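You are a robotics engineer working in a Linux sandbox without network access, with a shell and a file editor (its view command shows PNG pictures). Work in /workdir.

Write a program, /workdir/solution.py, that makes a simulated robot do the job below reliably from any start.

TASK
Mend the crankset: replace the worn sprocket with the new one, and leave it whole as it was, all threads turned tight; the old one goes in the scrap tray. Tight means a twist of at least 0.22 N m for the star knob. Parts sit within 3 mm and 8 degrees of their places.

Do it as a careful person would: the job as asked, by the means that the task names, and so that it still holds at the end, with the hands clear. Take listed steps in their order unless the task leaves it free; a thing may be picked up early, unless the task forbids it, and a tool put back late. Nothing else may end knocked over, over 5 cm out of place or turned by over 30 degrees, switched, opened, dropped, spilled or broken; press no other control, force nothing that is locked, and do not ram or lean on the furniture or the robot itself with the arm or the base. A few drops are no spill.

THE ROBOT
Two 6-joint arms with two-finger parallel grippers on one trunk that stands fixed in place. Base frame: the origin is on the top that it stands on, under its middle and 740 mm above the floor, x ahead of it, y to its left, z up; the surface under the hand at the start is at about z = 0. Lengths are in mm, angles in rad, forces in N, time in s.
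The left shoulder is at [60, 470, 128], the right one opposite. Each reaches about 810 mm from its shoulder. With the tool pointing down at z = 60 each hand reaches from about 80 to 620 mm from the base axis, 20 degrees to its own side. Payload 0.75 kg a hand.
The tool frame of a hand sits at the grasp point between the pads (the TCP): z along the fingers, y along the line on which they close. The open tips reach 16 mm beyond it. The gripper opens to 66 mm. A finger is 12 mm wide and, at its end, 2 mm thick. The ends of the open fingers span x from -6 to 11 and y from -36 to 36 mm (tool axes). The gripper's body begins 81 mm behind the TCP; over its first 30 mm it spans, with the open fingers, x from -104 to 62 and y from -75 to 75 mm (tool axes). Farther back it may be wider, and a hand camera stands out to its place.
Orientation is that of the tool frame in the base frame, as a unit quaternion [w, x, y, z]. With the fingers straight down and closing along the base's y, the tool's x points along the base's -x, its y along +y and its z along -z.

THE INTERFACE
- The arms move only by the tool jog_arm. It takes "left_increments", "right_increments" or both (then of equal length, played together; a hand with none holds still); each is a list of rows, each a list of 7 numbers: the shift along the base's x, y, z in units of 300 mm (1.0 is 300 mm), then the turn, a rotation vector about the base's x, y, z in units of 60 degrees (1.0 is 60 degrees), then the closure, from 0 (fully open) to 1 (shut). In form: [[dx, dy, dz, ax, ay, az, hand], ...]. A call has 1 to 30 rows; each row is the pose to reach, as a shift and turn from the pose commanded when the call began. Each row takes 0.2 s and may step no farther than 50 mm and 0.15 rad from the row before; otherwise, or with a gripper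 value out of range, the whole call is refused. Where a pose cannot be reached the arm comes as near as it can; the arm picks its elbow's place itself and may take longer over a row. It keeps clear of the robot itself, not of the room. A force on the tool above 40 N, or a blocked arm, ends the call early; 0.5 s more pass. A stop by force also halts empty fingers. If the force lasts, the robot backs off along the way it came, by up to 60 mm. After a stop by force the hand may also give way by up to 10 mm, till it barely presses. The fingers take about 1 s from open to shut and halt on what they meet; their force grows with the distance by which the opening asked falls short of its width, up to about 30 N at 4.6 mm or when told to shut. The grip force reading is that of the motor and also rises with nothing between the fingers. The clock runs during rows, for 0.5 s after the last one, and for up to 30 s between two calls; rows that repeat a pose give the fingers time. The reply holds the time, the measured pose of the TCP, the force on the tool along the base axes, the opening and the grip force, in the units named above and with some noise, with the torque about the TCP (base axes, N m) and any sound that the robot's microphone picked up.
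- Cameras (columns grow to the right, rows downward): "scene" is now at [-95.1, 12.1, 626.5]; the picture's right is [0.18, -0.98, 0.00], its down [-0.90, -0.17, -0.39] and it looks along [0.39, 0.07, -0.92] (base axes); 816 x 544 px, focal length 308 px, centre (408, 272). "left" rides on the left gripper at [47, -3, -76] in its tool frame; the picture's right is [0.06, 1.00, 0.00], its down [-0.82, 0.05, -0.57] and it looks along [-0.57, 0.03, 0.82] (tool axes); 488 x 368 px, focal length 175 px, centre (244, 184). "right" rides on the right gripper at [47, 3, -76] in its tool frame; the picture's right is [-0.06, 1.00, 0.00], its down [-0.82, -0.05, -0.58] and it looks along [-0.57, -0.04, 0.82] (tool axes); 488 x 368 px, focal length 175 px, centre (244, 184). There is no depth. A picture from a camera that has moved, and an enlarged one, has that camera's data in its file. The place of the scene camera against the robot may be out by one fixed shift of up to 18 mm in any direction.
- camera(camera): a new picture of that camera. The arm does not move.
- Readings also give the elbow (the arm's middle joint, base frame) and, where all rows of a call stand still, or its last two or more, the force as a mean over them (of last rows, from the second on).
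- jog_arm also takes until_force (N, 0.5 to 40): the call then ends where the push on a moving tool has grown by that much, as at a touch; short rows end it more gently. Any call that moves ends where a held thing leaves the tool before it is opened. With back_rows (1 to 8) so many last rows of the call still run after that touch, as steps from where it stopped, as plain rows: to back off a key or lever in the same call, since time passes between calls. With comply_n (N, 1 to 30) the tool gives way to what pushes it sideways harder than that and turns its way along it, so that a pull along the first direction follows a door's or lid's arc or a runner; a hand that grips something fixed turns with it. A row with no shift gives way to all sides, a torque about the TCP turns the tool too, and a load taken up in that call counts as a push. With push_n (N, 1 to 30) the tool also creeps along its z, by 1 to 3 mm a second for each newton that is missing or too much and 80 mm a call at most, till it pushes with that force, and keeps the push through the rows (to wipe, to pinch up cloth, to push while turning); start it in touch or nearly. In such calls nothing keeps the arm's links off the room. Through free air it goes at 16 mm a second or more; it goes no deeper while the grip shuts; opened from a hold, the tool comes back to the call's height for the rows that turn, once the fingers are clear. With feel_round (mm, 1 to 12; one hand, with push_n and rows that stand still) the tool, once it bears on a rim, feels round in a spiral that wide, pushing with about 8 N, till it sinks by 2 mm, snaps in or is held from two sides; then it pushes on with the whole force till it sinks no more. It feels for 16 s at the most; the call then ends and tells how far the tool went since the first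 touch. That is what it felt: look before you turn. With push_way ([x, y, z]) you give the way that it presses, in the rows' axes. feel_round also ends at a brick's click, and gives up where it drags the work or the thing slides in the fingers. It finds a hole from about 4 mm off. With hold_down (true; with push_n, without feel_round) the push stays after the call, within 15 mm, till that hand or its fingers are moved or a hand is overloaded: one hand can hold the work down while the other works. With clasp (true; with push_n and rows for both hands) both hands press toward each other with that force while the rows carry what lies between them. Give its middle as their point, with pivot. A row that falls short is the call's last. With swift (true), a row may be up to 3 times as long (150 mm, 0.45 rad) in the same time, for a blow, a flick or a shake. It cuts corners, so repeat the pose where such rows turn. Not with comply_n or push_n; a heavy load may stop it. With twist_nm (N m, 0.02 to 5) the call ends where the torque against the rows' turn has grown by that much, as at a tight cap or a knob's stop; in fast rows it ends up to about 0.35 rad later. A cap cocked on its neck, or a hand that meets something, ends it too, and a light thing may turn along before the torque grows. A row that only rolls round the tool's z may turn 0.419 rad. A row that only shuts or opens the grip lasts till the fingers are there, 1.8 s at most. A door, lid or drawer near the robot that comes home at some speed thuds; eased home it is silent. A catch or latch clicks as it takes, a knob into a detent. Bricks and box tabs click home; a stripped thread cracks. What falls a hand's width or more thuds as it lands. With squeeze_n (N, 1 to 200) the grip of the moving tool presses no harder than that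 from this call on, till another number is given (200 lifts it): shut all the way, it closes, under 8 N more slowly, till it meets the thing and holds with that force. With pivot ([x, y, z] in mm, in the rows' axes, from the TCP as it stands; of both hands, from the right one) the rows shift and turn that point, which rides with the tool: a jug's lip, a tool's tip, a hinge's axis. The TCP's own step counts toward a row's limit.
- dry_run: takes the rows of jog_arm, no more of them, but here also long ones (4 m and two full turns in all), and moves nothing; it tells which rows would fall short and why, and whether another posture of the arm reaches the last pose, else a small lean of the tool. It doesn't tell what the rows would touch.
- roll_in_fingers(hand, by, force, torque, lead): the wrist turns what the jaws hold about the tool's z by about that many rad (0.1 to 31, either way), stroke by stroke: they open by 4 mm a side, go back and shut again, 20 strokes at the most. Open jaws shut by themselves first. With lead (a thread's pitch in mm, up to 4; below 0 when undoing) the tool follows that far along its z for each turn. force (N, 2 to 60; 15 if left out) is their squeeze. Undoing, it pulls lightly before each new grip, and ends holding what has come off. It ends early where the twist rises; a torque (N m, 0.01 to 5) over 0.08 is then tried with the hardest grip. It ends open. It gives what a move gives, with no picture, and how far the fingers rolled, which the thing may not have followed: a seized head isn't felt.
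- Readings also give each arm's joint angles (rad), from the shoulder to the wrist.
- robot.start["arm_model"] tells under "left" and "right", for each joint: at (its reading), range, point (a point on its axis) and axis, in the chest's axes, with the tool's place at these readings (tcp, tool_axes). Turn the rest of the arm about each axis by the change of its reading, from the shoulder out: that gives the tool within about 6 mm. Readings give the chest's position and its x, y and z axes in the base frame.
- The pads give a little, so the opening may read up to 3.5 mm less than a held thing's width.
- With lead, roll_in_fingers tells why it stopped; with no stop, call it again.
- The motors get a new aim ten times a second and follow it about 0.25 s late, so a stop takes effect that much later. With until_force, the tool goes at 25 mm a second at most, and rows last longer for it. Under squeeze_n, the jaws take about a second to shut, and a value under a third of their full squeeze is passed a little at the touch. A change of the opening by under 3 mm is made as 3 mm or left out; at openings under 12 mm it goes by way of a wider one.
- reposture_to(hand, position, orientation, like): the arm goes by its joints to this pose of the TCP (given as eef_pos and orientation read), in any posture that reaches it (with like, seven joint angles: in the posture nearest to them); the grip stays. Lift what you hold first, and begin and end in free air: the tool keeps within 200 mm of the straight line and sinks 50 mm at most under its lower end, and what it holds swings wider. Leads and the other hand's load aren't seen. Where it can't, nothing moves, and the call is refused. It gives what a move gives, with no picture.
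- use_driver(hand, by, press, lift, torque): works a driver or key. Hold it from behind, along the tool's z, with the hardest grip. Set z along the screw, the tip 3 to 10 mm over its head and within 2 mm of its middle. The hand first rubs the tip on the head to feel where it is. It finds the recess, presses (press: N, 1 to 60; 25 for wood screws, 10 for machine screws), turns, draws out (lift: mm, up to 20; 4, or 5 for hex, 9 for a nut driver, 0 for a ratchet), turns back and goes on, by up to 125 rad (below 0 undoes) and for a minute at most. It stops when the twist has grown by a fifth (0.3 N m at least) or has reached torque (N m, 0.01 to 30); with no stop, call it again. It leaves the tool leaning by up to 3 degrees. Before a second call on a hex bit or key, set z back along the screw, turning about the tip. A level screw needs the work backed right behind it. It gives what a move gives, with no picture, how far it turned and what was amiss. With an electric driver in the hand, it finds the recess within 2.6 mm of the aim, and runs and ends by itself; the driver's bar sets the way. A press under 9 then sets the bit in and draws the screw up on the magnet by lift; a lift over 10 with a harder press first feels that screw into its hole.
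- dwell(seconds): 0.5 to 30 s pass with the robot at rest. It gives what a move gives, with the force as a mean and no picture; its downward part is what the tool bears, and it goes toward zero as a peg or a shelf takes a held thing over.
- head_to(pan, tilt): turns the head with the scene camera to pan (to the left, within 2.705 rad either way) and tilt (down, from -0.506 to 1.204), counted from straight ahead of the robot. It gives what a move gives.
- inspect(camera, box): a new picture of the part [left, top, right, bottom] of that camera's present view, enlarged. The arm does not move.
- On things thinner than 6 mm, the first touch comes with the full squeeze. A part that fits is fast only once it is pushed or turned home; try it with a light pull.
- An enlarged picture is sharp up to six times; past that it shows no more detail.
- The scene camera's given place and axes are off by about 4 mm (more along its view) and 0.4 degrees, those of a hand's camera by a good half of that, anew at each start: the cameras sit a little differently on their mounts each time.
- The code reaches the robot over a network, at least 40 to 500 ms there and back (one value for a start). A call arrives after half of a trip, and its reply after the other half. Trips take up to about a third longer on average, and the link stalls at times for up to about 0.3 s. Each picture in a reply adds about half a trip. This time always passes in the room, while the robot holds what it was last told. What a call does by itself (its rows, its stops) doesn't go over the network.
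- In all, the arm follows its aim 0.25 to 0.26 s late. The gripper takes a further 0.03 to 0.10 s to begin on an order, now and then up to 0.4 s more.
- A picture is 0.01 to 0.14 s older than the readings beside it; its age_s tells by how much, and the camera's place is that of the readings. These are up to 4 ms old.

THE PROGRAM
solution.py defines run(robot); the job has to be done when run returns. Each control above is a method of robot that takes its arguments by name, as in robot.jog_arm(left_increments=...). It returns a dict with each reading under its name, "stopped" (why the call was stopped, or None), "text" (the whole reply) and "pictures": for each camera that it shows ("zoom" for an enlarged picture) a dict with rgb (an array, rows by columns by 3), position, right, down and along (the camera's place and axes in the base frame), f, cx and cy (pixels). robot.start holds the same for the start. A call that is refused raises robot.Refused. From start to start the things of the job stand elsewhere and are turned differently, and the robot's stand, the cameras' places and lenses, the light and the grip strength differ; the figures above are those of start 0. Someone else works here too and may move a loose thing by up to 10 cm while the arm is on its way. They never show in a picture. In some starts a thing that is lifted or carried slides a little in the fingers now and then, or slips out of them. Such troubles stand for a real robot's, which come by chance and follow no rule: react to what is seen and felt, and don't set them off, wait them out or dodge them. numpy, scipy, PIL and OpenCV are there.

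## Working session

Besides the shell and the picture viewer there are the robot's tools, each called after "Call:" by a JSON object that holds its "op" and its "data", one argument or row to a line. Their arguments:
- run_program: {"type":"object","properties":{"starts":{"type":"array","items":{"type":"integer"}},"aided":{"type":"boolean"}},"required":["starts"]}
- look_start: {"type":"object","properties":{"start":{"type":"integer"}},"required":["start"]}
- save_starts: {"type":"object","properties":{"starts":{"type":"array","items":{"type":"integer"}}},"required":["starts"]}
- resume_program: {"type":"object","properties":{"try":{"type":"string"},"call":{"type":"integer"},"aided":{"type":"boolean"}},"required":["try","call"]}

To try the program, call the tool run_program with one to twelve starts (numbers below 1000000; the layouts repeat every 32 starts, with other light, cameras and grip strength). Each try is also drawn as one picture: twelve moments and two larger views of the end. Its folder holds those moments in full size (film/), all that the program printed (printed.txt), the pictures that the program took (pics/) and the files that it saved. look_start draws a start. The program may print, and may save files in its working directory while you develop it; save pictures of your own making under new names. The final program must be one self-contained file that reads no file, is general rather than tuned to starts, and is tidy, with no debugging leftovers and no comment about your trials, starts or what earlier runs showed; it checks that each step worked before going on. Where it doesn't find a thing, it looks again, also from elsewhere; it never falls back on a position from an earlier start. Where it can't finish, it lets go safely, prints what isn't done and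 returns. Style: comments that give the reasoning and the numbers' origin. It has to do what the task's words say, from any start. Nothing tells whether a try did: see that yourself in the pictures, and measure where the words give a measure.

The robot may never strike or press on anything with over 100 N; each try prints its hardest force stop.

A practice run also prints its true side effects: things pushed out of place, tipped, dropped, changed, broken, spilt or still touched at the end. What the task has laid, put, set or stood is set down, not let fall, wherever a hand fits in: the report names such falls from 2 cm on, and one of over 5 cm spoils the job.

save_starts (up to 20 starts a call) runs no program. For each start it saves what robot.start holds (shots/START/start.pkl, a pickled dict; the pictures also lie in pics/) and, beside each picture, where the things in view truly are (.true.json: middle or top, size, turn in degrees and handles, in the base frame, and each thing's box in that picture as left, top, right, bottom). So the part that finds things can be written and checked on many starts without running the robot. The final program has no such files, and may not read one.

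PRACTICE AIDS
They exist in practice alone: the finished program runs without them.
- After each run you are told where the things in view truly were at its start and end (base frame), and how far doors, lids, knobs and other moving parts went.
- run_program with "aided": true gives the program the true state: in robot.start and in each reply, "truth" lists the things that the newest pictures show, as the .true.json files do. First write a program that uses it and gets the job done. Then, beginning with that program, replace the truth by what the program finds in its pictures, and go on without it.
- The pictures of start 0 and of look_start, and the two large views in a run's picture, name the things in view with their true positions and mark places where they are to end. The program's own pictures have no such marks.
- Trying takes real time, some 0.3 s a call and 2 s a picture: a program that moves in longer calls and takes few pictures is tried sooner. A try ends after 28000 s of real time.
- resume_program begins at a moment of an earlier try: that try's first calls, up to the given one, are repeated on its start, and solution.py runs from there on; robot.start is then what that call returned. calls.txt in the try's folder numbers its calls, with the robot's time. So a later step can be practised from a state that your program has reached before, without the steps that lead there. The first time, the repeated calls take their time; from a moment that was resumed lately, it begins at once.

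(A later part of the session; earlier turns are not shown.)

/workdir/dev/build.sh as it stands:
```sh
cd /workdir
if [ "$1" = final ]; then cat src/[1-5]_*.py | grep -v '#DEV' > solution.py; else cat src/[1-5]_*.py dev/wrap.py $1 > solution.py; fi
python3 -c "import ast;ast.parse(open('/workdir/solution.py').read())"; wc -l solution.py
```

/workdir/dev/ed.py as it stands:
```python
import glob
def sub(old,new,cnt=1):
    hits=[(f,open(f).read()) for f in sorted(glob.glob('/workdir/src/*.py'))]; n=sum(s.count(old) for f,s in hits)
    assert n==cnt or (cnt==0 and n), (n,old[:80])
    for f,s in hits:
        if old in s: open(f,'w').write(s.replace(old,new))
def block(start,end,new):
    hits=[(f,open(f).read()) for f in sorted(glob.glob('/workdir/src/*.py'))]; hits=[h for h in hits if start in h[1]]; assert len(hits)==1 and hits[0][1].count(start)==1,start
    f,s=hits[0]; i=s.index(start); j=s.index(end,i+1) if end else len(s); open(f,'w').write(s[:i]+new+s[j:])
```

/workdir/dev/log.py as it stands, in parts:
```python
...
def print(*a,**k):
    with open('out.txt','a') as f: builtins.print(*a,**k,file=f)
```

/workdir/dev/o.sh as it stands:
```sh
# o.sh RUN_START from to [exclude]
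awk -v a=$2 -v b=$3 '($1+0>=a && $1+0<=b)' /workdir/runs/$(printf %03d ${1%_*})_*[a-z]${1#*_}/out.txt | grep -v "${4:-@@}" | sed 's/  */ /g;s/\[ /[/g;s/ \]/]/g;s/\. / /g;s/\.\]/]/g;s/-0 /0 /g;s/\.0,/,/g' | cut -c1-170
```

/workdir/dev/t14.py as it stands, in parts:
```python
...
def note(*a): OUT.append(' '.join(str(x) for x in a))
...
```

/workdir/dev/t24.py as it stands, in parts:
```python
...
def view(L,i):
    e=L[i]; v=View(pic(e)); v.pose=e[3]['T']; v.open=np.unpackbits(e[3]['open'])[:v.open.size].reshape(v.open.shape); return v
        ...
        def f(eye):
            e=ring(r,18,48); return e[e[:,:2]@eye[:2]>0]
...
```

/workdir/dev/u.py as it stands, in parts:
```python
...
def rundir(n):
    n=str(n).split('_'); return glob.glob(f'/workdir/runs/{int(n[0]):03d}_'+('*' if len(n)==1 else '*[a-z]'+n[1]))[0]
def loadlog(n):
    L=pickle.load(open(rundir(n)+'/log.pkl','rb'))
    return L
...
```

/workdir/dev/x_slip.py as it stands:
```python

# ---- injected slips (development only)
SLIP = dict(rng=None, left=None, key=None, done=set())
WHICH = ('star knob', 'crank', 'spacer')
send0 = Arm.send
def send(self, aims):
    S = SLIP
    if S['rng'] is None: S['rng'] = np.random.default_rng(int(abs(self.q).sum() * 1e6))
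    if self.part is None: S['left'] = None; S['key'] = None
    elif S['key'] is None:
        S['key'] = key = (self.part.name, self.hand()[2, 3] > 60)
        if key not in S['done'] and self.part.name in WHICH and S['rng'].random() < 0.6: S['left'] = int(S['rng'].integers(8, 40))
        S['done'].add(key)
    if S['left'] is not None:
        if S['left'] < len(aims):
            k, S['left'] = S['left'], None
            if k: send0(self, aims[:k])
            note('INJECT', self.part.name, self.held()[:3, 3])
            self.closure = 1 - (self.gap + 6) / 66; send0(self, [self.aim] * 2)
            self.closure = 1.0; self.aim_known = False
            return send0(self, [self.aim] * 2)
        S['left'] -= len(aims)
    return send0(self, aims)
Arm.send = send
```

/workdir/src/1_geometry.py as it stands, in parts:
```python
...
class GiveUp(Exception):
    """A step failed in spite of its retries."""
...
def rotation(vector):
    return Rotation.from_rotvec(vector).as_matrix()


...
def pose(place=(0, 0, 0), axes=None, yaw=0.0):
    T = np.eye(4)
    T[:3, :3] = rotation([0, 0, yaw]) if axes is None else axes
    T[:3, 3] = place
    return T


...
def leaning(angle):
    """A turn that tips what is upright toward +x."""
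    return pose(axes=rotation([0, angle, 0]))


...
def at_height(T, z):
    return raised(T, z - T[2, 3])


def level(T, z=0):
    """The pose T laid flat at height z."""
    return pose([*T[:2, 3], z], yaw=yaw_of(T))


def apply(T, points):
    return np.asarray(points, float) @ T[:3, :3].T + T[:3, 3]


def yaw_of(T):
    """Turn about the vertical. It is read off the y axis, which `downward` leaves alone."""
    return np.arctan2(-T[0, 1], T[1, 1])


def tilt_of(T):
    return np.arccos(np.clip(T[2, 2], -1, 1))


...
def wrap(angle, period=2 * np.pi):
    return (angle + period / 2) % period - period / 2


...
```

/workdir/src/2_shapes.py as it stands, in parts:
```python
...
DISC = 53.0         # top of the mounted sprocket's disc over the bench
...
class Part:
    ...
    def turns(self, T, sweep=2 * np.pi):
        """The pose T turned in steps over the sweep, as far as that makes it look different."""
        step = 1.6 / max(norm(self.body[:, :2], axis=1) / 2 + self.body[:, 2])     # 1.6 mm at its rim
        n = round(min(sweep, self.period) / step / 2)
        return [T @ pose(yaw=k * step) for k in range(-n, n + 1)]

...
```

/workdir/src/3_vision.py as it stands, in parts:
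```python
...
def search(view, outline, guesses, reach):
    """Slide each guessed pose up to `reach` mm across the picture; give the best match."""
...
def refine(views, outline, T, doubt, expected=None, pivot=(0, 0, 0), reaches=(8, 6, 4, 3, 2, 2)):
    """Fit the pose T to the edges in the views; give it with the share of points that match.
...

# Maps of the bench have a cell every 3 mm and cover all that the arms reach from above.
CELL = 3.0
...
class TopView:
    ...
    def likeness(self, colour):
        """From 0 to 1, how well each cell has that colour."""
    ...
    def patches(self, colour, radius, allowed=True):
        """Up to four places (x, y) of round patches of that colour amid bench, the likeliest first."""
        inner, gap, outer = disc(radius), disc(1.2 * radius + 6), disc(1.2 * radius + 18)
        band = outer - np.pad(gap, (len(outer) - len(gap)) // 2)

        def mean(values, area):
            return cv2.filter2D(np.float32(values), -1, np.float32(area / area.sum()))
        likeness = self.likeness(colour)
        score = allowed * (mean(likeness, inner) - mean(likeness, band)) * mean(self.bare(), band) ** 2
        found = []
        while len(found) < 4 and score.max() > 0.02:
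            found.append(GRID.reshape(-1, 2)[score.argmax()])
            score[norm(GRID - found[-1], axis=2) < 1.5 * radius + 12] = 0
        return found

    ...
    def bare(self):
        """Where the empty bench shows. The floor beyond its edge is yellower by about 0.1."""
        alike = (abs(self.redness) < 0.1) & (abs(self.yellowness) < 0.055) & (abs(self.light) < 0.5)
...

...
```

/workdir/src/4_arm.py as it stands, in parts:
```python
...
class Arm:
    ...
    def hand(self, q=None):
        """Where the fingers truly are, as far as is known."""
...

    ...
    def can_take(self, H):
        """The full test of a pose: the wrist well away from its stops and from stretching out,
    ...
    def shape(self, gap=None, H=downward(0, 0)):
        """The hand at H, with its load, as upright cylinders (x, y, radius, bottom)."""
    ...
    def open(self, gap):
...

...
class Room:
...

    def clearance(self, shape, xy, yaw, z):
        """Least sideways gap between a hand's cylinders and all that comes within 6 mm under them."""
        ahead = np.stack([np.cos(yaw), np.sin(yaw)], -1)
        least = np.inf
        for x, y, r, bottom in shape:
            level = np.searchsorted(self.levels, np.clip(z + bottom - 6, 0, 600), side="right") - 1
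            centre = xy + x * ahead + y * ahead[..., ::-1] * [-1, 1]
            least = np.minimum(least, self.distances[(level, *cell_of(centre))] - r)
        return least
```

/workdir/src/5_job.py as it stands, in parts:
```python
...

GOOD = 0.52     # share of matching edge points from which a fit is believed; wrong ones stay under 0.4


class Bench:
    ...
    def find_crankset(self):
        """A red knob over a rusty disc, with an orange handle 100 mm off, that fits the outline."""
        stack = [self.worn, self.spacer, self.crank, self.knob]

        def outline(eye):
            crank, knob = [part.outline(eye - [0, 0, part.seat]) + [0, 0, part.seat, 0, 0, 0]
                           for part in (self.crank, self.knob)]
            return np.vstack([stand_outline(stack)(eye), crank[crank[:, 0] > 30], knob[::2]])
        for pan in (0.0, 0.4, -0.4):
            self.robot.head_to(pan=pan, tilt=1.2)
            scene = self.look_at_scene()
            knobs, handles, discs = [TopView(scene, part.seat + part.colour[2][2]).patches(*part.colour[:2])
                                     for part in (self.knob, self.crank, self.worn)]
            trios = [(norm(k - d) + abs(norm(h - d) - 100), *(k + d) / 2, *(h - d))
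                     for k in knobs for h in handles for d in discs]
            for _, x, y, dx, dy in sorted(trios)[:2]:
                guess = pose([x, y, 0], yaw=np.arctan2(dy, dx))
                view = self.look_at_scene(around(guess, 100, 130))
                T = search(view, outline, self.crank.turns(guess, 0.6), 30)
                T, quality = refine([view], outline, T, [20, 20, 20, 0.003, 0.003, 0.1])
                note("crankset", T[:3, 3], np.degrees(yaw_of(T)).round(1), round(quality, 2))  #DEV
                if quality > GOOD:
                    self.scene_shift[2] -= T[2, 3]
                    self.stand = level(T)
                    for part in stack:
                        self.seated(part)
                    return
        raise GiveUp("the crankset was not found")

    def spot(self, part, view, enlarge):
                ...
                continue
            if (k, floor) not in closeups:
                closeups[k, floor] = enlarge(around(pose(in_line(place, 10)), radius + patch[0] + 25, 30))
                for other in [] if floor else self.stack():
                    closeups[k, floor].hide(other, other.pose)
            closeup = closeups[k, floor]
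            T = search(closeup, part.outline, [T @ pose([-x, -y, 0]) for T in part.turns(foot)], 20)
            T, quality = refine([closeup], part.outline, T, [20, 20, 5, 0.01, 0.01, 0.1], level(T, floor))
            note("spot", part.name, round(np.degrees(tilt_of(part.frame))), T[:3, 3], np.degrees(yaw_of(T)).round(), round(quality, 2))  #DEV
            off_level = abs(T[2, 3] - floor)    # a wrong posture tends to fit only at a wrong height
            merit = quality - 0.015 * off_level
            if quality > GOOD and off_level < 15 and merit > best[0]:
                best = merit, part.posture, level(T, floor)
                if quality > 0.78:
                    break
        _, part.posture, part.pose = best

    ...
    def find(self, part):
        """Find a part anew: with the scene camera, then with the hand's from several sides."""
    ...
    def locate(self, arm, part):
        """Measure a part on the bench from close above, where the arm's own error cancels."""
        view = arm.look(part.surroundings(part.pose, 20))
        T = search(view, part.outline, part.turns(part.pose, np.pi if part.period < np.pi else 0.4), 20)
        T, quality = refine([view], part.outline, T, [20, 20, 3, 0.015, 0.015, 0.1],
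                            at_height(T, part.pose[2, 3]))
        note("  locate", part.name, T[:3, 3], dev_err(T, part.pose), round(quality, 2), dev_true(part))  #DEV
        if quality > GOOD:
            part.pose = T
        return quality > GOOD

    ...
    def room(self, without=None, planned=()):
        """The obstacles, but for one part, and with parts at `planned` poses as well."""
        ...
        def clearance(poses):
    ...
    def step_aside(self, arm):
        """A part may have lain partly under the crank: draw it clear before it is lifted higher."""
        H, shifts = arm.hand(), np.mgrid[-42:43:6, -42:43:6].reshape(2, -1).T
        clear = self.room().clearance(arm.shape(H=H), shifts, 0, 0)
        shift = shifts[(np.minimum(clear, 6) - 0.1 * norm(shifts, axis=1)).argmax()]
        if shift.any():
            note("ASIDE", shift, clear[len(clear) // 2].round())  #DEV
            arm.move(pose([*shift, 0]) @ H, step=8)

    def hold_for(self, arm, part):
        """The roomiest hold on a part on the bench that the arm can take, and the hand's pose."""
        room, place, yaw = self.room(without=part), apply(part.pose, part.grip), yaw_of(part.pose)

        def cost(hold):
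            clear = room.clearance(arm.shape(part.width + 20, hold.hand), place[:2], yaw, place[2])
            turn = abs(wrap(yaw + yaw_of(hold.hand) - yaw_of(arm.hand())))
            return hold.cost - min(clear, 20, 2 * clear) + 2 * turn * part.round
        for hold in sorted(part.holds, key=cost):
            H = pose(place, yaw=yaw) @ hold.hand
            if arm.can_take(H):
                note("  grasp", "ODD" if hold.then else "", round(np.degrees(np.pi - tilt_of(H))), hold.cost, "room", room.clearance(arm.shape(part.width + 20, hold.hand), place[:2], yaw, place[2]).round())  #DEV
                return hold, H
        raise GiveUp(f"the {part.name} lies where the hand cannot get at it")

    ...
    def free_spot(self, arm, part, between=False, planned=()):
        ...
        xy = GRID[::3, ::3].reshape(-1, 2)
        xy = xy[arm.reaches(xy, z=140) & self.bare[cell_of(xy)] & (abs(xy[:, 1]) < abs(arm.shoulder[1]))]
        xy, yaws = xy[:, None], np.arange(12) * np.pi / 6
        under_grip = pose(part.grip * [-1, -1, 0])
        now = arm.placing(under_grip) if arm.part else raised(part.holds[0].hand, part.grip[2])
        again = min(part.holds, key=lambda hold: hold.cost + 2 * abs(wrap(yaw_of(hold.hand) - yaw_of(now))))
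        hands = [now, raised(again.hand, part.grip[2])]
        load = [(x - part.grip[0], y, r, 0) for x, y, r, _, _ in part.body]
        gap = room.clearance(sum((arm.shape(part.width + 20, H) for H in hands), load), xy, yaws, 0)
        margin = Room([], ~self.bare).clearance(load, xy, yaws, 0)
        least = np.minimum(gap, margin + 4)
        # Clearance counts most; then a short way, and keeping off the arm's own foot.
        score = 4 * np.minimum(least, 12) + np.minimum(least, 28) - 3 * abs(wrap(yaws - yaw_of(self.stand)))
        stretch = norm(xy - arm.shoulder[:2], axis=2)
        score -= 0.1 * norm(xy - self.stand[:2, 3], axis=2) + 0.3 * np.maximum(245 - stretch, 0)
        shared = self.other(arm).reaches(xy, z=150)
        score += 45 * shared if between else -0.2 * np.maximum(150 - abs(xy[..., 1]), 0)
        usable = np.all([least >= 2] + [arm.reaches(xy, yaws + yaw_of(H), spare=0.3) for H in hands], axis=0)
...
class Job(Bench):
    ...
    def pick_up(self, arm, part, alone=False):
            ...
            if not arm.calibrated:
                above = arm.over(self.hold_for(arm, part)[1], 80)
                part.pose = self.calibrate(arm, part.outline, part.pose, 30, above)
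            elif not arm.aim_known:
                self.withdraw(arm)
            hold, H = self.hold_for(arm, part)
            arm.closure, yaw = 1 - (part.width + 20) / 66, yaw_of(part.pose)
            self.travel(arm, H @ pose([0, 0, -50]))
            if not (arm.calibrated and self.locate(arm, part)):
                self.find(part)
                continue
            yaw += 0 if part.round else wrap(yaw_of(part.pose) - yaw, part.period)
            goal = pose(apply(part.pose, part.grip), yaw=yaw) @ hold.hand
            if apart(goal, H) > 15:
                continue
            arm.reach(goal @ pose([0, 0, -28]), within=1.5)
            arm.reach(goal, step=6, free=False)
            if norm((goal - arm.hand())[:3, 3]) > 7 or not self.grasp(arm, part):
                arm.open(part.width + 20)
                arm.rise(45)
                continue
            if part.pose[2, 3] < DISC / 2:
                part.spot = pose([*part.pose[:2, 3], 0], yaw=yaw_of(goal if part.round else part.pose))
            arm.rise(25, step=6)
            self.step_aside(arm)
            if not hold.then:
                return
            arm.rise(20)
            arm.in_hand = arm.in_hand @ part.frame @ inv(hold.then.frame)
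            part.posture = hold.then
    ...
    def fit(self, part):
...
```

Call:
{"op": "run_program", "data": {
  "starts": [58,59,60,61,62,63,68,69,70,71,72,73],
  "aided": true
}}

```text
start 58: the program ran to its end; ended at 895 s after 574 calls; force stops 0; side effects: none; picture: runs/023_start58/film.png
truly, at the start (base frame, mm): new sprocket middle [141.0, 72.0, 11.0], turned 4.0 degrees; shaft spacer middle [50.0, 240.0, 80.0], turned 90.0 degrees; crank arm middle [98.0, 240.0, 122.0], turned 0.0 degrees; star knob middle [50.0, 240.0, 119.0], turned 90.0 degrees; worn sprocket middle [50.0, 240.0, 61.0], turned 90.0 degrees; scrap tray top [70.0, -160.0, 4.0], turned 90.0 degrees
truly, at the end (base frame, mm): new sprocket middle [50.0, 240.0, 61.0], turned 0.0 degrees; shaft spacer middle [50.0, 240.0, 80.0], turned 90.0 degrees; crank arm middle [98.0, 238.0, 122.0], turned -2.0 degrees; star knob middle [50.0, 240.0, 119.0], turned 125.0 degrees; worn sprocket middle [68.0, -160.0, 15.0], turned 89.0 degrees; scrap tray top [70.0, -159.0, 4.0], turned 90.0 degrees
The new sprocket is on, the star knob is tight and the worn one is in the tray.
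calls 575 time 895.2 cpu 19

start 59: the program ran to its end; ended at 895 s after 579 calls; force stops 0; side effects: none; picture: runs/023_start59/film.png
truly, at the start (base frame, mm): new sprocket middle [146.0, 124.0, 11.0], turned -66.0 degrees; shaft spacer middle [0.0, 140.0, 80.0], turned 90.0 degrees; crank arm middle [48.0, 140.0, 122.0], turned 0.0 degrees; star knob middle [0.0, 140.0, 119.0], turned 90.0 degrees; worn sprocket middle [0.0, 140.0, 61.0], turned 90.0 degrees; scrap tray top [20.0, -260.0, 4.0], turned 90.0 degrees
truly, at the end (base frame, mm): new sprocket middle [0.0, 140.0, 61.0], turned -90.0 degrees; shaft spacer middle [0.0, 140.0, 80.0], turned 90.0 degrees; crank arm middle [48.0, 139.0, 122.0], turned -2.0 degrees; star knob middle [0.0, 140.0, 119.0], turned -161.0 degrees; worn sprocket middle [17.0, -259.0, 15.0], turned 90.0 degrees; scrap tray top [20.0, -259.0, 4.0], turned 90.0 degrees
The new sprocket is on, the star knob is tight and the worn one is in the tray.
calls 580 time 895.3 cpu 19

start 60: the program ran to its end; ended at 868 s after 574 calls; force stops 0; side effects: none; picture: runs/023_start60/film.png
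truly, at the start (base frame, mm): new sprocket middle [133.0, 59.0, 11.0], turned 43.0 degrees; shaft spacer middle [50.0, 190.0, 80.0], turned 90.0 degrees; crank arm middle [98.0, 190.0, 122.0], turned 0.0 degrees; star knob middle [50.0, 190.0, 119.0], turned 90.0 degrees; worn sprocket middle [50.0, 190.0, 61.0], turned 90.0 degrees; scrap tray top [70.0, -210.0, 4.0], turned 90.0 degrees
truly, at the end (base frame, mm): new sprocket middle [50.0, 190.0, 61.0], turned 0.0 degrees; shaft spacer middle [50.0, 190.0, 80.0], turned 89.0 degrees; crank arm middle [98.0, 188.0, 122.0], turned -3.0 degrees; star knob middle [50.0, 190.0, 119.0], turned -163.0 degrees; worn sprocket middle [71.0, -209.0, 15.0], turned 90.0 degrees; scrap tray top [70.0, -209.0, 4.0], turned 90.0 degrees
The new sprocket is on, the star knob is tight and the worn one is in the tray.
calls 575 time 868.2 cpu 19

start 61: the program ran to its end; ended at 851 s after 563 calls; force stops 0; side effects: none; picture: runs/023_start61/film.png
truly, at the start (base frame, mm): new sprocket middle [172.0, 66.0, 11.0], turned 40.0 degrees; shaft spacer middle [150.0, 240.0, 80.0], turned 90.0 degrees; crank arm middle [198.0, 240.0, 122.0], turned 0.0 degrees; star knob middle [150.0, 240.0, 119.0], turned 90.0 degrees; worn sprocket middle [150.0, 240.0, 61.0], turned 90.0 degrees; scrap tray top [170.0, -160.0, 4.0], turned 90.0 degrees
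truly, at the end (base frame, mm): new sprocket middle [150.0, 240.0, 61.0], turned -2.0 degrees; shaft spacer middle [150.0, 240.0, 80.0], turned 90.0 degrees; crank arm middle [198.0, 238.0, 122.0], turned -2.0 degrees; star knob middle [150.0, 240.0, 119.0], turned -143.0 degrees; worn sprocket middle [169.0, -159.0, 15.0], turned 90.0 degrees; scrap tray top [170.0, -159.0, 4.0], turned 90.0 degrees
The new sprocket is on, the star knob is tight and the worn one is in the tray.
calls 564 time 851.1 cpu 19

start 62: the program ran to its end; ended at 999 s after 570 calls; force stops 0; side effects: none; picture: runs/023_start62/film.png
truly, at the start (base frame, mm): new sprocket middle [-1.0, -170.0, 11.0], turned 96.0 degrees; shaft spacer middle [150.0, -240.0, 80.0], turned -90.0 degrees; crank arm middle [102.0, -240.0, 122.0], turned -180.0 degrees; star knob middle [150.0, -240.0, 119.0], turned -90.0 degrees; worn sprocket middle [150.0, -240.0, 61.0], turned -90.0 degrees; scrap tray top [130.0, 160.0, 4.0], turned -90.0 degrees; sealed grease tub middle [520.0, -520.0, 30.0], turned -103.0 degrees; leaflet middle [371.0, 2.0, 133.0], turned -106.0 degrees
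truly, at the end (base frame, mm): new sprocket middle [150.0, -240.0, 61.0], turned 90.0 degrees; shaft spacer middle [150.0, -240.0, 80.0], turned -90.0 degrees; crank arm middle [102.0, -240.0, 122.0], turned 179.0 degrees; star knob middle [150.0, -240.0, 119.0], turned 19.0 degrees; worn sprocket middle [132.0, 168.0, 15.0], turned -89.0 degrees; scrap tray top [130.0, 160.0, 4.0], turned -90.0 degrees; sealed grease tub middle [520.0, -520.0, 30.0], turned -103.0 degrees
The new sprocket is on, the star knob is tight and the worn one is in the tray.
calls 571 time 998.5 cpu 21

start 63: the program ran to its end; ended at 822 s after 534 calls; force stops 0; side effects: none; picture: runs/023_start63/film.png
truly, at the start (base frame, mm): new sprocket middle [193.0, 118.0, 11.0], turned 150.0 degrees; shaft spacer middle [50.0, 240.0, 80.0], turned 90.0 degrees; crank arm middle [98.0, 240.0, 122.0], turned 0.0 degrees; star knob middle [50.0, 240.0, 119.0], turned 90.0 degrees; worn sprocket middle [50.0, 240.0, 61.0], turned 90.0 degrees; scrap tray top [70.0, -160.0, 4.0], turned 90.0 degrees
truly, at the end (base frame, mm): new sprocket middle [50.0, 240.0, 61.0], turned -180.0 degrees; shaft spacer middle [50.0, 240.0, 80.0], turned 90.0 degrees; crank arm middle [98.0, 238.0, 122.0], turned -2.0 degrees; star knob middle [50.0, 240.0, 119.0], turned -88.0 degrees; worn sprocket middle [69.0, -160.0, 15.0], turned 92.0 degrees; scrap tray top [70.0, -159.0, 4.0], turned 90.0 degrees
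The new sprocket is on, the star knob is tight and the worn one is in the tray.
calls 535 time 821.5 cpu 19

start 68: the program ran to its end; ended at 1064 s after 640 calls; force stops 0; side effects: none; picture: runs/023_start68/film.png
truly, at the start (base frame, mm): new sprocket middle [165.0, 46.0, 11.0], turned -145.0 degrees; shaft spacer middle [100.0, 190.0, 80.0], turned 90.0 degrees; crank arm middle [148.0, 190.0, 122.0], turned 0.0 degrees; star knob middle [100.0, 190.0, 119.0], turned 90.0 degrees; worn sprocket middle [100.0, 190.0, 61.0], turned 90.0 degrees; scrap tray top [120.0, -210.0, 4.0], turned 90.0 degrees; scrap tray middle [120.0, -210.0, 16.0], turned 90.0 degrees
truly, at the end (base frame, mm): new sprocket middle [100.0, 190.0, 61.0], turned 180.0 degrees; shaft spacer middle [100.0, 190.0, 80.0], turned 90.0 degrees; crank arm middle [148.0, 189.0, 122.0], turned -2.0 degrees; star knob middle [100.0, 190.0, 119.0], turned -149.0 degrees; worn sprocket middle [201.0, -89.0, 27.0], turned 95.0 degrees; scrap tray top [120.0, -212.0, 4.0], turned 89.0 degrees; scrap tray middle [120.0, -212.0, 16.0], turned 89.0 degrees
Stopped: the worn sprocket was not found lying where it can be taken. Not done: scrap the worn sprocket.
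calls 641 time 1063.7 cpu 27

start 69: the program ran to its end; ended at 913 s after 584 calls; force stops 0; side effects: none; picture: runs/023_start69/film.png
truly, at the start (base frame, mm): new sprocket middle [194.0, 68.0, 11.0], turned 98.0 degrees; shaft spacer middle [100.0, 240.0, 80.0], turned 90.0 degrees; crank arm middle [148.0, 240.0, 122.0], turned 0.0 degrees; star knob middle [100.0, 240.0, 119.0], turned 90.0 degrees; worn sprocket middle [100.0, 240.0, 61.0], turned 90.0 degrees; scrap tray top [120.0, -160.0, 4.0], turned 90.0 degrees
truly, at the end (base frame, mm): new sprocket middle [100.0, 240.0, 61.0], turned 90.0 degrees; shaft spacer middle [100.0, 240.0, 80.0], turned 90.0 degrees; crank arm middle [148.0, 239.0, 122.0], turned -2.0 degrees; star knob middle [100.0, 240.0, 119.0], turned -166.0 degrees; worn sprocket middle [118.0, -159.0, 15.0], turned 89.0 degrees; scrap tray top [120.0, -160.0, 4.0], turned 90.0 degrees
The new sprocket is on, the star knob is tight and the worn one is in the tray.
calls 585 time 912.5 cpu 20

start 70: the program ran to its end; ended at 936 s after 624 calls; force stops 0; side effects: none; picture: runs/023_start70/film.png
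truly, at the start (base frame, mm): new sprocket middle [152.0, 24.0, 11.0], turned 152.0 degrees; shaft spacer middle [100.0, 190.0, 80.0], turned 90.0 degrees; crank arm middle [148.0, 190.0, 122.0], turned 0.0 degrees; star knob middle [100.0, 190.0, 119.0], turned 90.0 degrees; worn sprocket middle [100.0, 190.0, 61.0], turned 90.0 degrees; scrap tray top [120.0, -210.0, 4.0], turned 90.0 degrees; scrap tray middle [120.0, -210.0, 16.0], turned 90.0 degrees
truly, at the end (base frame, mm): new sprocket middle [100.0, 190.0, 61.0], turned -180.0 degrees; shaft spacer middle [100.0, 190.0, 80.0], turned 90.0 degrees; crank arm middle [148.0, 190.0, 122.0], turned 0.0 degrees; star knob middle [100.0, 190.0, 119.0], turned 151.0 degrees; worn sprocket middle [119.0, -209.0, 15.0], turned 90.0 degrees; scrap tray top [120.0, -210.0, 4.0], turned 90.0 degrees; scrap tray middle [120.0, -210.0, 16.0], turned 90.0 degrees
The new sprocket is on, the star knob is tight and the worn one is in the tray.
calls 625 time 935.9 cpu 22

start 71: the program ran to its end; ended at 891 s after 578 calls; force stops 0; side effects: none; picture: runs/023_start71/film.png
truly, at the start (base frame, mm): new sprocket middle [230.0, 0.0, 11.0], turned -85.0 degrees; shaft spacer middle [100.0, 140.0, 80.0], turned 90.0 degrees; crank arm middle [148.0, 140.0, 122.0], turned 0.0 degrees; star knob middle [100.0, 140.0, 119.0], turned 90.0 degrees; worn sprocket middle [100.0, 140.0, 61.0], turned 90.0 degrees; scrap tray top [120.0, -260.0, 4.0], turned 90.0 degrees; scrap tray middle [120.0, -260.0, 16.0], turned 90.0 degrees
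truly, at the end (base frame, mm): new sprocket middle [100.0, 140.0, 61.0], turned -89.0 degrees; shaft spacer middle [100.0, 140.0, 80.0], turned 90.0 degrees; crank arm middle [148.0, 139.0, 122.0], turned -2.0 degrees; star knob middle [100.0, 140.0, 119.0], turned -162.0 degrees; worn sprocket middle [117.0, -260.0, 15.0], turned 89.0 degrees; scrap tray top [120.0, -259.0, 4.0], turned 90.0 degrees; scrap tray middle [120.0, -259.0, 16.0], turned 90.0 degrees
The new sprocket is on, the star knob is tight and the worn one is in the tray.
calls 579 time 891.4 cpu 19

start 72: the program ran to its end; ended at 962 s after 603 calls; force stops 0; side effects: none; picture: runs/023_start72/film.png
truly, at the start (base frame, mm): new sprocket middle [149.0, -34.0, 11.0], turned -82.0 degrees; shaft spacer middle [150.0, -240.0, 80.0], turned -90.0 degrees; crank arm middle [102.0, -240.0, 122.0], turned -180.0 degrees; star knob middle [150.0, -240.0, 119.0], turned -90.0 degrees; worn sprocket middle [150.0, -240.0, 61.0], turned -90.0 degrees; scrap tray top [130.0, 160.0, 4.0], turned -90.0 degrees
truly, at the end (base frame, mm): new sprocket middle [150.0, -240.0, 61.0], turned -89.0 degrees; shaft spacer middle [150.0, -240.0, 80.0], turned -180.0 degrees; crank arm middle [102.0, -238.0, 122.0], turned 177.0 degrees; star knob middle [150.0, -240.0, 119.0], turned 18.0 degrees; worn sprocket middle [129.0, 160.0, 15.0], turned -90.0 degrees; scrap tray top [130.0, 160.0, 4.0], turned -90.0 degrees; sealed grease tub middle [520.0, -520.0, 30.0], turned -103.0 degrees
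The new sprocket is on, the star knob is tight and the worn one is in the tray.
calls 604 time 962.3 cpu 21

start 73: the program ran to its end; ended at 903 s after 549 calls; force stops 0; side effects: none; picture: runs/023_start73/film.png
truly, at the start (base frame, mm): new sprocket middle [154.0, 240.0, 11.0], turned -67.0 degrees; shaft spacer middle [0.0, 190.0, 80.0], turned 90.0 degrees; crank arm middle [48.0, 190.0, 122.0], turned 0.0 degrees; star knob middle [0.0, 190.0, 119.0], turned 90.0 degrees; worn sprocket middle [0.0, 190.0, 61.0], turned 90.0 degrees; scrap tray top [20.0, -210.0, 4.0], turned 90.0 degrees
truly, at the end (base frame, mm): new sprocket middle [0.0, 190.0, 61.0], turned -90.0 degrees; shaft spacer middle [0.0, 190.0, 80.0], turned 90.0 degrees; crank arm middle [48.0, 188.0, 122.0], turned -2.0 degrees; star knob middle [0.0, 190.0, 119.0], turned 166.0 degrees; worn sprocket middle [18.0, -210.0, 15.0], turned 91.0 degrees; scrap tray top [20.0, -210.0, 4.0], turned 90.0 degrees
The new sprocket is on, the star knob is tight and the worn one is in the tray.
calls 550 time 902.7 cpu 20
```

```bash
cd /workdir/dev && python3 s.py 23 | grep -v "grip crank" | cut -c1-125; bash o.sh 23_68 585 645 "lower\|reach" | cut -c1-130 | tail -32
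```

```text
## 023_start58
   222 reach 3 [0.5 0.1 -4.6 0 0.1 0.1] [2 -6 -3]
   522 TIGHT 18.9 0.48 0.08
## 023_start59
   244 reach 4 [-0.4 0.2 -4.1 0.4 -0.1 -0.3] [1 -3 -6]
## 023_start60
   226 reach 5 [-0.1 0.3 -6.6 0.4 -0.1 0.2] [2 -5 -3]
   312 grasp 0 0.0 room 2.0
   381 AGAIN knob
## 023_start61
   250 wiggles 4 fit new sprocket
## 023_start62
## 023_start63
   211 reach 4 [-0.3 1.6 -4.4 0.6 0.2 -0.2] [-0 -2 -3]
## 023_start68
   222 reach 3 [-0.3 1.4 -4.1 0.5 0.4 0.2] [2 -7 -3]
   554 LOST worn [157.3 -126.3 91.6]
   573 spot worn 0 [207.9 -90.6 -1] 17.0 0.49
   577 spot worn 0 [200.8 -103.2 3.1] 14.0 0.45
   592 spot worn 0 [224.1 -63.2 -1.3] 15.0 0.21
   596 spot worn 0 [201.2 -102.4 3.3] 14.0 0.53
   596 == scrap worn
   602 locate worn [192.3 -94.9 -1] [-8.9 7.5 -1 0 0.1 -16.4] 0.26 T[201, -89, 27.0],95,20
   609 spot worn 0 [208.6 -92.5 -1.5] 17.0 0.48
   620 spot worn 0 [200.7 -101.6 4.7] 15.0 0.44
   635 spot worn 0 [220.9 -52.5 -1.1] 46.0 0.25
   639 spot worn 0 [200.9 -101.9 3.4] 14.0 0.51
## 023_start69
   272 locate spacer [285.2 298.7 0.8] [21 -5.5 0 0 0 -0.4] 0.06 T[219, 364, 9.0],87,0
   275 spot spacer 0 [222.4 364.3 -1.4] -4.0 0.85
   379 AGAIN knob
   564 locate scrap tray [110.9 -158.4 -3.3] [-16.6 6.6 -3.3 -0 0.6 0.3] 0.93 T[120, -160, 16.0],90,0
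## 023_start70
   247 reach 3 [-0.4 1.2 -5.5 0.3 0.5 -0] [3 -6 -3]
   300 locate spacer [13.5 161.3 2.7] [18.3 10.8 0.1 0.1 -0.1 -27.8] 0.05 T[-23, 231, 9.0],60,0
   304 spot spacer 0 [-14.9 248.6 1.7] -31.0 0.92
   305 travel [-15 249 69] -46.0 z 318.0 2 4 4
   321 travel [110 192 156] -14.0 z 200.0 2 2 2
   341 wiggles 3 fit spacer
## 023_start71
   232 reach 5 [-0.9 0.8 -6.8 0.6 0.2 -0.4] [0 -4 -5]
## 023_start72
## 023_start73
586 travel [35 187 230] 180.0 z 231.0 2 12 12
589 travel [65 135 230] -120.0 z 230.0 2 12 12
592 spot worn sprocket 0 [224.1 -63.2 -1.3] 15.0 0.21
593 travel [125 135 230] -60.0 z 230.0 2 12 12
596 spot worn sprocket 0 [201.2 -102.4 3.3] 14.0 0.53
596 == scrap worn sprocket
596 travel [295 470 315] 19.0 z 315.0 2 12 12
599 grasp 0 1.0471975511965965 room 21.0
599 travel [201 -102 72] -91.0 z 324.0 2 12 12
602 locate worn sprocket [192.3 -94.9 -1] [-8.9 7.5 -1 0 0.1 -16.4] 0.26 T[201, -89, 27.0],95,20
602 travel [295 -470 315] -159.0 z 315.0 2 12 12
606 spot worn sprocket 0 [206.8 -90.7 1.5] 17.0 0.44
609 spot worn sprocket 0 [208.6 -92.5 -1.5] 17.0 0.48
610 spot worn sprocket 0 [265.1 251 1.2] -23.0 0.12
613 spot worn sprocket 0 [208.2 -88.8 -0.7] 18.0 0.46
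616 spot worn sprocket 0 [208.3 -90.8 -2.3] 17.0 0.48
617 travel [155 187 230] -0.0 z 315.0 2 12 12
620 spot worn sprocket 0 [200.7 -101.6 4.7] 15.0 0.44
621 spot worn sprocket 0 [242.8 179.7 0.1] -13.0 0.15
622 travel [125 239 230] 60.0 z 230.0 2 12 12
625 travel [65 239 230] 120.0 z 231.0 2 12 12
629 travel [35 187 230] 180.0 z 231.0 2 12 12
632 travel [65 135 230] -120.0 z 230.0 2 12 12
635 spot worn sprocket 0 [220.9 -52.5 -1.1] 46.0 0.25
636 travel [125 135 230] -60.0 z 230.0 2 12 12
639 spot worn sprocket 0 [200.9 -101.9 3.4] 14.0 0.51
639 travel [295 470 315] 19.0 z 315.0 2 12 12
```

```bash
cd /workdir/dev && cat > t34.py <<'E'
from t24 import *
import time
def fit_propped(view, part, near):
    fits = []
    for tilt, way in product((0.15, 0.33), np.arange(8) * np.pi / 4):
        guess = level(near, 52 * np.sin(tilt)) @ pose(axes=rotation([tilt * np.cos(way), tilt * np.sin(way), 0]))
        T = search(view, part.outline, part.turns(guess), 20)
        fits.append(refine([view], part.outline, T, [20, 20, 4, 0.1, 0.1, 0.1], at_height(T, guess[2, 3])))
    return max(fits, key=lambda fit: fit[1]), sorted(round(float(f[1]),2) for f in fits)[::-3]
L=loadlog('23_68')
for i in [int(l.split()[0]) for l in open(rundir('23_68')+'/out.txt') if ('spot worn' in l or 'locate worn' in l) and int(l.split()[0])>554][:12]:
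    v=view(L,i); t=time.time(); (T,q),qs=fit_propped(v,worn,L[i][3]['fits'][-1][0])
    print(i,T[:3,3].round(),np.degrees(tilt_of(T)).round(),T[:2,2],qs,round(time.time()-t,1))
E
python3 t34.py; bash o.sh 23_60 368 400 "reach" | cut -c1-120;  bash o.sh 23_69 372 380 "reach" | cut -c1-120; bash o.sh 23_68 548 556 "reach"| cut -c1-120
```

```text
564 [200. -96.  14.] 20.0 [0.06 0.34] [0.91, 0.8, 0.49, 0.45, 0.42, 0.36] 6.0
567 [200. -96.  14.] 20.0 [0.06 0.34] [0.88, 0.69, 0.49, 0.43, 0.4, 0.36] 6.1
570 [200. -95.  13.] 20.0 [0.06 0.34] [0.88, 0.74, 0.54, 0.47, 0.44, 0.39] 6.0
573 [199. -96.  14.] 20.0 [0.06 0.34] [0.88, 0.79, 0.48, 0.44, 0.42, 0.39] 6.1
577 [196. -99.  14.] 20.0 [0.06 0.33] [0.83, 0.51, 0.43, 0.39, 0.37, 0.28] 4.3
578 [243. 197.   8.] 10.0 [ 0.13 -0.12] [0.2, 0.17, 0.16, 0.14, 0.13, 0.08] 4.5
592 [206. -58.   8.] 10.0 [ 0.15 -0.08] [0.34, 0.29, 0.27, 0.26, 0.24, 0.19] 3.8
596 [197. -99.  14.] 22.0 [0.04 0.36] [0.94, 0.66, 0.54, 0.46, 0.4, 0.32] 3.8
602 [193. -96.  17.] 20.0 [0.07 0.33] [0.86, 0.42, 0.37, 0.36, 0.32, 0.25] 5.0
606 [200. -96.  14.] 20.0 [0.06 0.34] [0.9, 0.78, 0.47, 0.41, 0.38, 0.34] 6.3
609 [200. -96.  13.] 20.0 [0.06 0.33] [0.87, 0.73, 0.5, 0.44, 0.42, 0.37] 6.1
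610 [256. 226.  17.] 19.0 [-0.13  0.3 ] [0.34, 0.27, 0.26, 0.25, 0.22, 0.2] 6.4
368 grip star knob [0.1 0 -0.1 0 -0.2 -0] [-0.5 0 20.8] 0.97 39.5 T[50, 190, 135.0],-165,1
376 lower 2.5 [-0.5 -0.2 10.8 0 -0.1 0.5] [1 0 4]
377 lower 2.5 [0.2 -0.6 9 0.2 -0.3 0.1] [0 -1 4]
378 lower 2.5 [0.3 -0.6 8.7 -0.1 0.1 0.1] [0 -3 7]
379 wiggle 0.8 [0.5 -0.6 -1.4 -0.2 0 -0] [1 1 6]
380 started [0 -0.1 113.5] [-1 1 6] 0.02
381 pull 3.4 [0 -1 -6]
381 AGAIN knob
382 travel [51 188 157] 60.0 z 157.0 2 12 12
384 grip star knob [-0.2 -0.4 1.3 0.2 -0.1 0.2] [-0.1 -0.3 19.7] 0.72 39.5 T[50, 189, 152.0],-166,4
388 stand [-0.1 0.1 0 0 -0.1 0] 0.94
389 grip star knob [0.1 0.1 0 0.1 -0.2 0.1] [-0.2 -0.3 19.7] 0.73 39.5 T[50, 190, 134.0],-165,4
392 lower 2.5 [-0.1 -0.1 10.6 -0.1 0 -0.5] [-2 -6 1]
393 lower 2.5 [0.7 -0.3 8.8 -0.2 -0.1 0] [0 1 8]
394 lower 2.5 [0.7 -0.3 8.8 -0.2 -0.1 0] [1 2 12]
395 wiggle 0.8 [0.6 -0.3 -1.2 -0.2 -0.1 0.3] [2 1 9]
396 started [0.2 -0.7 113.3] [0 0 8] 0.03
397 pull 0.1 [0 -5 -24]
374 lower 2.5 [0.8 -0.8 11.5 -0.1 -0.2 -0.1] [1 -3 3]
375 lower 2.5 [0 -1 9.5 -0.3 0.1 0.3] [-1 0 5]
376 lower 2.5 [0.1 -1.4 9.4 -0.4 0.1 -0.1] [0 2 14]
377 wiggle 0.8 [0.4 -1.7 -0.5 -0.4 -0.1 0.1] [1 -2 11]
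378 started [-0.3 -0.2 113.6] [-2 1 6] 0.02
379 pull 6.9 [0 -2 -6]
379 AGAIN knob
380 travel [103 239 156] 60.0 z 159.0 2 12 12
552 shut worn sprocket 31.3 [-4 -10 1]
553 travel [95 -216 90] -0.0 z 90.0 2 12 12
554 STOPPED stopped in row 9 (right hand): the held thing left the tool; the commanded pose is now the measured one [] [
554 LOST worn sprocket [157.3 -126.3 91.6]
556 travel [295 -470 315] -75.0 z 315.0 2 12 12
```

```bash
cd /workdir/dev && cat > e46.py <<'E'
from ed import *
sub('''# Maps of the bench have a cell''','''def fit_propped(view, sprocket, near):
    """Fit a sprocket that has one edge up on something; on the tray's rim it leans by 0.35 rad."""
    fits = []
    for tilt, way in product((0.15, 0.33), np.arange(8) * np.pi / 4):
        guess = level(near, 52 * np.sin(tilt)) @ pose(yaw=way) @ leaning(tilt)
        T = search(view, sprocket.outline, sprocket.turns(guess), 20)
        fits.append(refine([view], sprocket.outline, T, [20, 20, 4, 0.1, 0.1, 0.1], at_height(T, guess[2, 3])))
    return max(fits, key=lambda fit: fit[1])


# Maps of the bench have a cell''')
sub('''        score = allowed * (mean(likeness, inner) - mean(likeness, band)) * mean(self.bare(), band) ** 2
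''','''        ground = self.bare() + (colour != "red") * self.likeness("red")     # the bench or the tray
        score = allowed * (mean(likeness, inner) - mean(likeness, band)) * mean(ground, band) ** 2
''')
sub('''round patches of that colour amid bench, the likeliest first.''','''round patches of that colour and size, the likeliest first.''')
block('''            note("spot", part.name, round''','''                if quality > 0.78''','''            lying = level(T, floor)
            if 0.25 < quality < 0.7 and part in (self.worn, self.new):
                propped, match = fit_propped(closeup, part, T)
                if match > quality + 0.15 and tilt_of(propped) > PROPPED:
                    T, quality, lying = propped, match, at_height(propped, 52 * np.sin(tilt_of(propped)))
            note("spot", part.name, round(np.degrees(tilt_of(part.frame) + tilt_of(lying))), T[:3, 3], np.degrees(yaw_of(T)).round(), round(quality, 2))  #DEV
            off_level = abs((T - lying)[2, 3])  # a wrong posture tends to fit only at a wrong height
            merit = quality - 0.015 * off_level
            if quality > GOOD and off_level < 15 and merit > best[0]:
                best = merit, part.posture, lying
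''')
sub('''GOOD = 0.52     # share of matching edge points from which a fit is believed; wrong ones stay under 0.4
''','''GOOD = 0.52     # share of matching edge points from which a fit is believed; wrong ones stay under 0.4
PROPPED = 0.07  # a part that leans more than this does not lie flat on the bench
''')
block('''        T, quality = refine([view], part.outline, T, [20, 20, 3, 0.015, 0.015, 0.1],''','''        note("  locate", part''','''        propped = tilt_of(part.pose) > PROPPED
        lean = 0.1 if propped else 0.015
        T, quality = refine([view], part.outline, T, [20, 20, 3, lean, lean, 0.1], at_height(T, part.pose[2, 3]))
''')
sub('''        if quality > GOOD:
            part.pose = T
        return quality > GOOD''','''        if quality > GOOD:
            part.pose = T if propped else level(T, T[2, 3])
        return quality > GOOD''')
block('''        room, place, yaw = self.room(without=part), apply''','''        raise GiveUp(f"the {part.name} lies where''','''        room, grip = self.room(without=part), part.pose @ pose(part.grip)

        def cost(hold):
            clear = room.clearance(arm.shape(part.width + 20, grip @ hold.hand))
            turn = abs(wrap(yaw_of(grip @ hold.hand) - yaw_of(arm.hand())))
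            return hold.cost - min(clear, 20, 2 * clear) + 2 * turn * part.round
        for hold in sorted(part.holds, key=cost):
            H = grip @ hold.hand
            if arm.can_take(H):
                note("  grasp", "ODD" if hold.then else "", round(np.degrees(np.pi - tilt_of(H))), round(hold.cost), "room", room.clearance(arm.shape(part.width + 20, H)).round())  #DEV
                return hold, H
''')
sub("def clearance(self, shape, xy, yaw, z):","def clearance(self, shape, xy=0, yaw=0, z=0):")
sub("clearance(arm.shape(H=H), shifts, 0, 0)","clearance(arm.shape(H=H), shifts)")
sub("load), xy, yaws, 0)","load), xy, yaws)")
sub("clearance(load, xy, yaws, 0)","clearance(load, xy, yaws)")
sub('''            yaw += 0 if part.round else wrap(yaw_of(part.pose) - yaw, part.period)
            goal = pose(apply(part.pose, part.grip), yaw=yaw) @ hold.hand
''','''            turn = yaw - yaw_of(part.pose)  # the new fit may be any of the turns that look alike
            turn -= 0 if part.round else wrap(turn, part.period)
            goal = part.pose @ pose(part.grip, yaw=turn) @ hold.hand
''')
sub("if part.pose[2, 3] < DISC / 2:","if part.pose[2, 3] < DISC / 2 and tilt_of(part.pose) < PROPPED:")
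sub('''        self.locate(arm, part)
        return True
''','''        if not self.locate(arm, part):
            self.find(part)
        return True
''')
E
python3 e46.py && sed -e "s/^WHICH = .*/WHICH = ('worn sprocket', 'new sprocket')/; s/random() < 0.6/random() < 0.8/; s/integers(8, 40)/integers(16, 40)/" x_slip.py > x_slip2.py && bash build.sh dev/x_slip2.py
```

```text
1909 solution.py
```

Call:
{"op": "run_program", "data": {
  "starts": [68,74,75,76,77,79],
  "aided": true
}}

```text
start 68: the program ran to its end; ended at 1305 s after 751 calls; force stops 0; side effects: none; picture: runs/024_start68/film.png
truly, at the start (base frame, mm): new sprocket middle [165.0, 46.0, 11.0], turned -145.0 degrees; shaft spacer middle [100.0, 190.0, 80.0], turned 90.0 degrees; crank arm middle [148.0, 190.0, 122.0], turned 0.0 degrees; star knob middle [100.0, 190.0, 119.0], turned 90.0 degrees; worn sprocket middle [100.0, 190.0, 61.0], turned 90.0 degrees; scrap tray top [120.0, -210.0, 4.0], turned 90.0 degrees; scrap tray middle [120.0, -210.0, 16.0], turned 90.0 degrees
truly, at the end (base frame, mm): new sprocket middle [100.0, 190.0, 61.0], turned -180.0 degrees; shaft spacer middle [100.0, 190.0, 80.0], turned 90.0 degrees; crank arm middle [148.0, 189.0, 122.0], turned -2.0 degrees; star knob middle [100.0, 190.0, 119.0], turned -149.0 degrees; worn sprocket middle [119.0, -209.0, 15.0], turned 89.0 degrees; scrap tray top [120.0, -208.0, 4.0], turned 90.0 degrees; scrap tray middle [120.0, -208.0, 16.0], turned 90.0 degrees
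The new sprocket is on, the star knob is tight and the worn one is in the tray.
calls 752 time 1305.1 cpu 52

start 74: the program ran to its end; ended at 979 s after 583 calls; force stops 0; side effects: none; picture: runs/024_start74/film.png
truly, at the start (base frame, mm): new sprocket middle [159.0, 72.0, 11.0], turned 16.0 degrees; shaft spacer middle [50.0, 240.0, 80.0], turned 90.0 degrees; crank arm middle [98.0, 240.0, 122.0], turned 0.0 degrees; star knob middle [50.0, 240.0, 119.0], turned 90.0 degrees; worn sprocket middle [50.0, 240.0, 61.0], turned 90.0 degrees; scrap tray top [70.0, -160.0, 4.0], turned 90.0 degrees
truly, at the end (base frame, mm): new sprocket middle [50.0, 240.0, 61.0], turned -180.0 degrees; shaft spacer middle [50.0, 240.0, 80.0], turned 90.0 degrees; crank arm middle [98.0, 238.0, 122.0], turned -2.0 degrees; star knob middle [50.0, 240.0, 119.0], turned -149.0 degrees; worn sprocket middle [69.0, -159.0, 15.0], turned 89.0 degrees; scrap tray top [70.0, -159.0, 4.0], turned 90.0 degrees
The new sprocket is on, the star knob is tight and the worn one is in the tray.
calls 584 time 979.4 cpu 41

start 75: the program ran to its end; ended at 1222 s after 628 calls; force stops 0; side effects: none; picture: runs/024_start75/film.png
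truly, at the start (base frame, mm): new sprocket middle [256.0, 109.0, 11.0], turned -153.0 degrees; shaft spacer middle [100.0, 190.0, 80.0], turned 90.0 degrees; crank arm middle [148.0, 190.0, 122.0], turned 0.0 degrees; star knob middle [100.0, 190.0, 119.0], turned 90.0 degrees; worn sprocket middle [100.0, 190.0, 61.0], turned 90.0 degrees; scrap tray top [120.0, -210.0, 4.0], turned 90.0 degrees; scrap tray middle [120.0, -210.0, 16.0], turned 90.0 degrees
truly, at the end (base frame, mm): new sprocket middle [100.0, 190.0, 61.0], turned 0.0 degrees; shaft spacer middle [100.0, 190.0, 80.0], turned 90.0 degrees; crank arm middle [148.0, 189.0, 122.0], turned -2.0 degrees; star knob middle [100.0, 190.0, 119.0], turned -165.0 degrees; worn sprocket middle [118.0, -212.0, 15.0], turned 166.0 degrees; scrap tray top [120.0, -210.0, 4.0], turned 90.0 degrees; scrap tray middle [120.0, -210.0, 16.0], turned 90.0 degrees
The new sprocket is on, the star knob is tight and the worn one is in the tray.
calls 629 time 1221.8 cpu 41

start 76: the program ran to its end; ended at 1087 s after 631 calls; force stops 0; side effects: none; picture: runs/024_start76/film.png
truly, at the start (base frame, mm): new sprocket middle [210.0, -30.0, 11.0], turned -37.0 degrees; shaft spacer middle [150.0, -240.0, 80.0], turned -90.0 degrees; crank arm middle [102.0, -240.0, 122.0], turned -180.0 degrees; star knob middle [150.0, -240.0, 119.0], turned -90.0 degrees; worn sprocket middle [150.0, -240.0, 61.0], turned -90.0 degrees; scrap tray top [130.0, 160.0, 4.0], turned -90.0 degrees; sealed grease tub middle [520.0, -520.0, 30.0], turned -103.0 degrees; leaflet middle [439.0, -108.0, 133.0], turned -99.0 degrees
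truly, at the end (base frame, mm): new sprocket middle [150.0, -240.0, 61.0], turned 1.0 degrees; shaft spacer middle [150.0, -240.0, 80.0], turned -90.0 degrees; crank arm middle [102.0, -238.0, 122.0], turned 178.0 degrees; star knob middle [150.0, -240.0, 119.0], turned 1.0 degrees; worn sprocket middle [130.0, 158.0, 15.0], turned -45.0 degrees; scrap tray top [129.0, 160.0, 4.0], turned -90.0 degrees; sealed grease tub middle [520.0, -520.0, 30.0], turned -103.0 degrees
The new sprocket is on, the star knob is tight and the worn one is in the tray.
calls 632 time 1086.9 cpu 66

start 77: the program ran to its end; ended at 1055 s after 602 calls; force stops 0; side effects: none; picture: runs/024_start77/film.png
truly, at the start (base frame, mm): new sprocket middle [192.0, 0.0, 11.0], turned -111.0 degrees; shaft spacer middle [100.0, 190.0, 80.0], turned 90.0 degrees; crank arm middle [148.0, 190.0, 122.0], turned 0.0 degrees; star knob middle [100.0, 190.0, 119.0], turned 90.0 degrees; worn sprocket middle [100.0, 190.0, 61.0], turned 90.0 degrees; scrap tray top [120.0, -210.0, 4.0], turned 90.0 degrees; scrap tray middle [120.0, -210.0, 16.0], turned 90.0 degrees
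truly, at the end (base frame, mm): new sprocket middle [100.0, 190.0, 61.0], turned -180.0 degrees; shaft spacer middle [100.0, 190.0, 80.0], turned 90.0 degrees; crank arm middle [148.0, 188.0, 122.0], turned -3.0 degrees; star knob middle [100.0, 190.0, 119.0], turned -164.0 degrees; worn sprocket middle [118.0, -217.0, 15.0], turned 90.0 degrees; scrap tray top [120.0, -210.0, 4.0], turned 90.0 degrees; scrap tray middle [120.0, -210.0, 16.0], turned 90.0 degrees
The new sprocket is on, the star knob is tight and the worn one is in the tray.
calls 603 time 1055.2 cpu 31

start 79: the program ran to its end; ended at 1190 s after 595 calls; force stops 0; side effects: none; picture: runs/024_start79/film.png
truly, at the start (base frame, mm): new sprocket middle [23.0, -168.0, 11.0], turned -89.0 degrees; shaft spacer middle [150.0, -240.0, 80.0], turned -90.0 degrees; crank arm middle [102.0, -240.0, 122.0], turned -180.0 degrees; star knob middle [150.0, -240.0, 119.0], turned -90.0 degrees; worn sprocket middle [150.0, -240.0, 61.0], turned -90.0 degrees; scrap tray top [130.0, 160.0, 4.0], turned -90.0 degrees; sealed grease tub middle [520.0, -520.0, 30.0], turned -103.0 degrees
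truly, at the end (base frame, mm): new sprocket middle [150.0, -240.0, 61.0], turned -90.0 degrees; shaft spacer middle [150.0, -240.0, 80.0], turned -90.0 degrees; crank arm middle [102.0, -239.0, 122.0], turned 179.0 degrees; star knob middle [150.0, -240.0, 119.0], turned 72.0 degrees; worn sprocket middle [128.0, 165.0, 15.0], turned -94.0 degrees; scrap tray top [134.0, 139.0, 4.0], turned -88.0 degrees; sealed grease tub middle [520.0, -520.0, 30.0], turned -103.0 degrees
The new sprocket is on, the star knob is tight and the worn one is in the tray.
calls 596 time 1189.5 cpu 73
```

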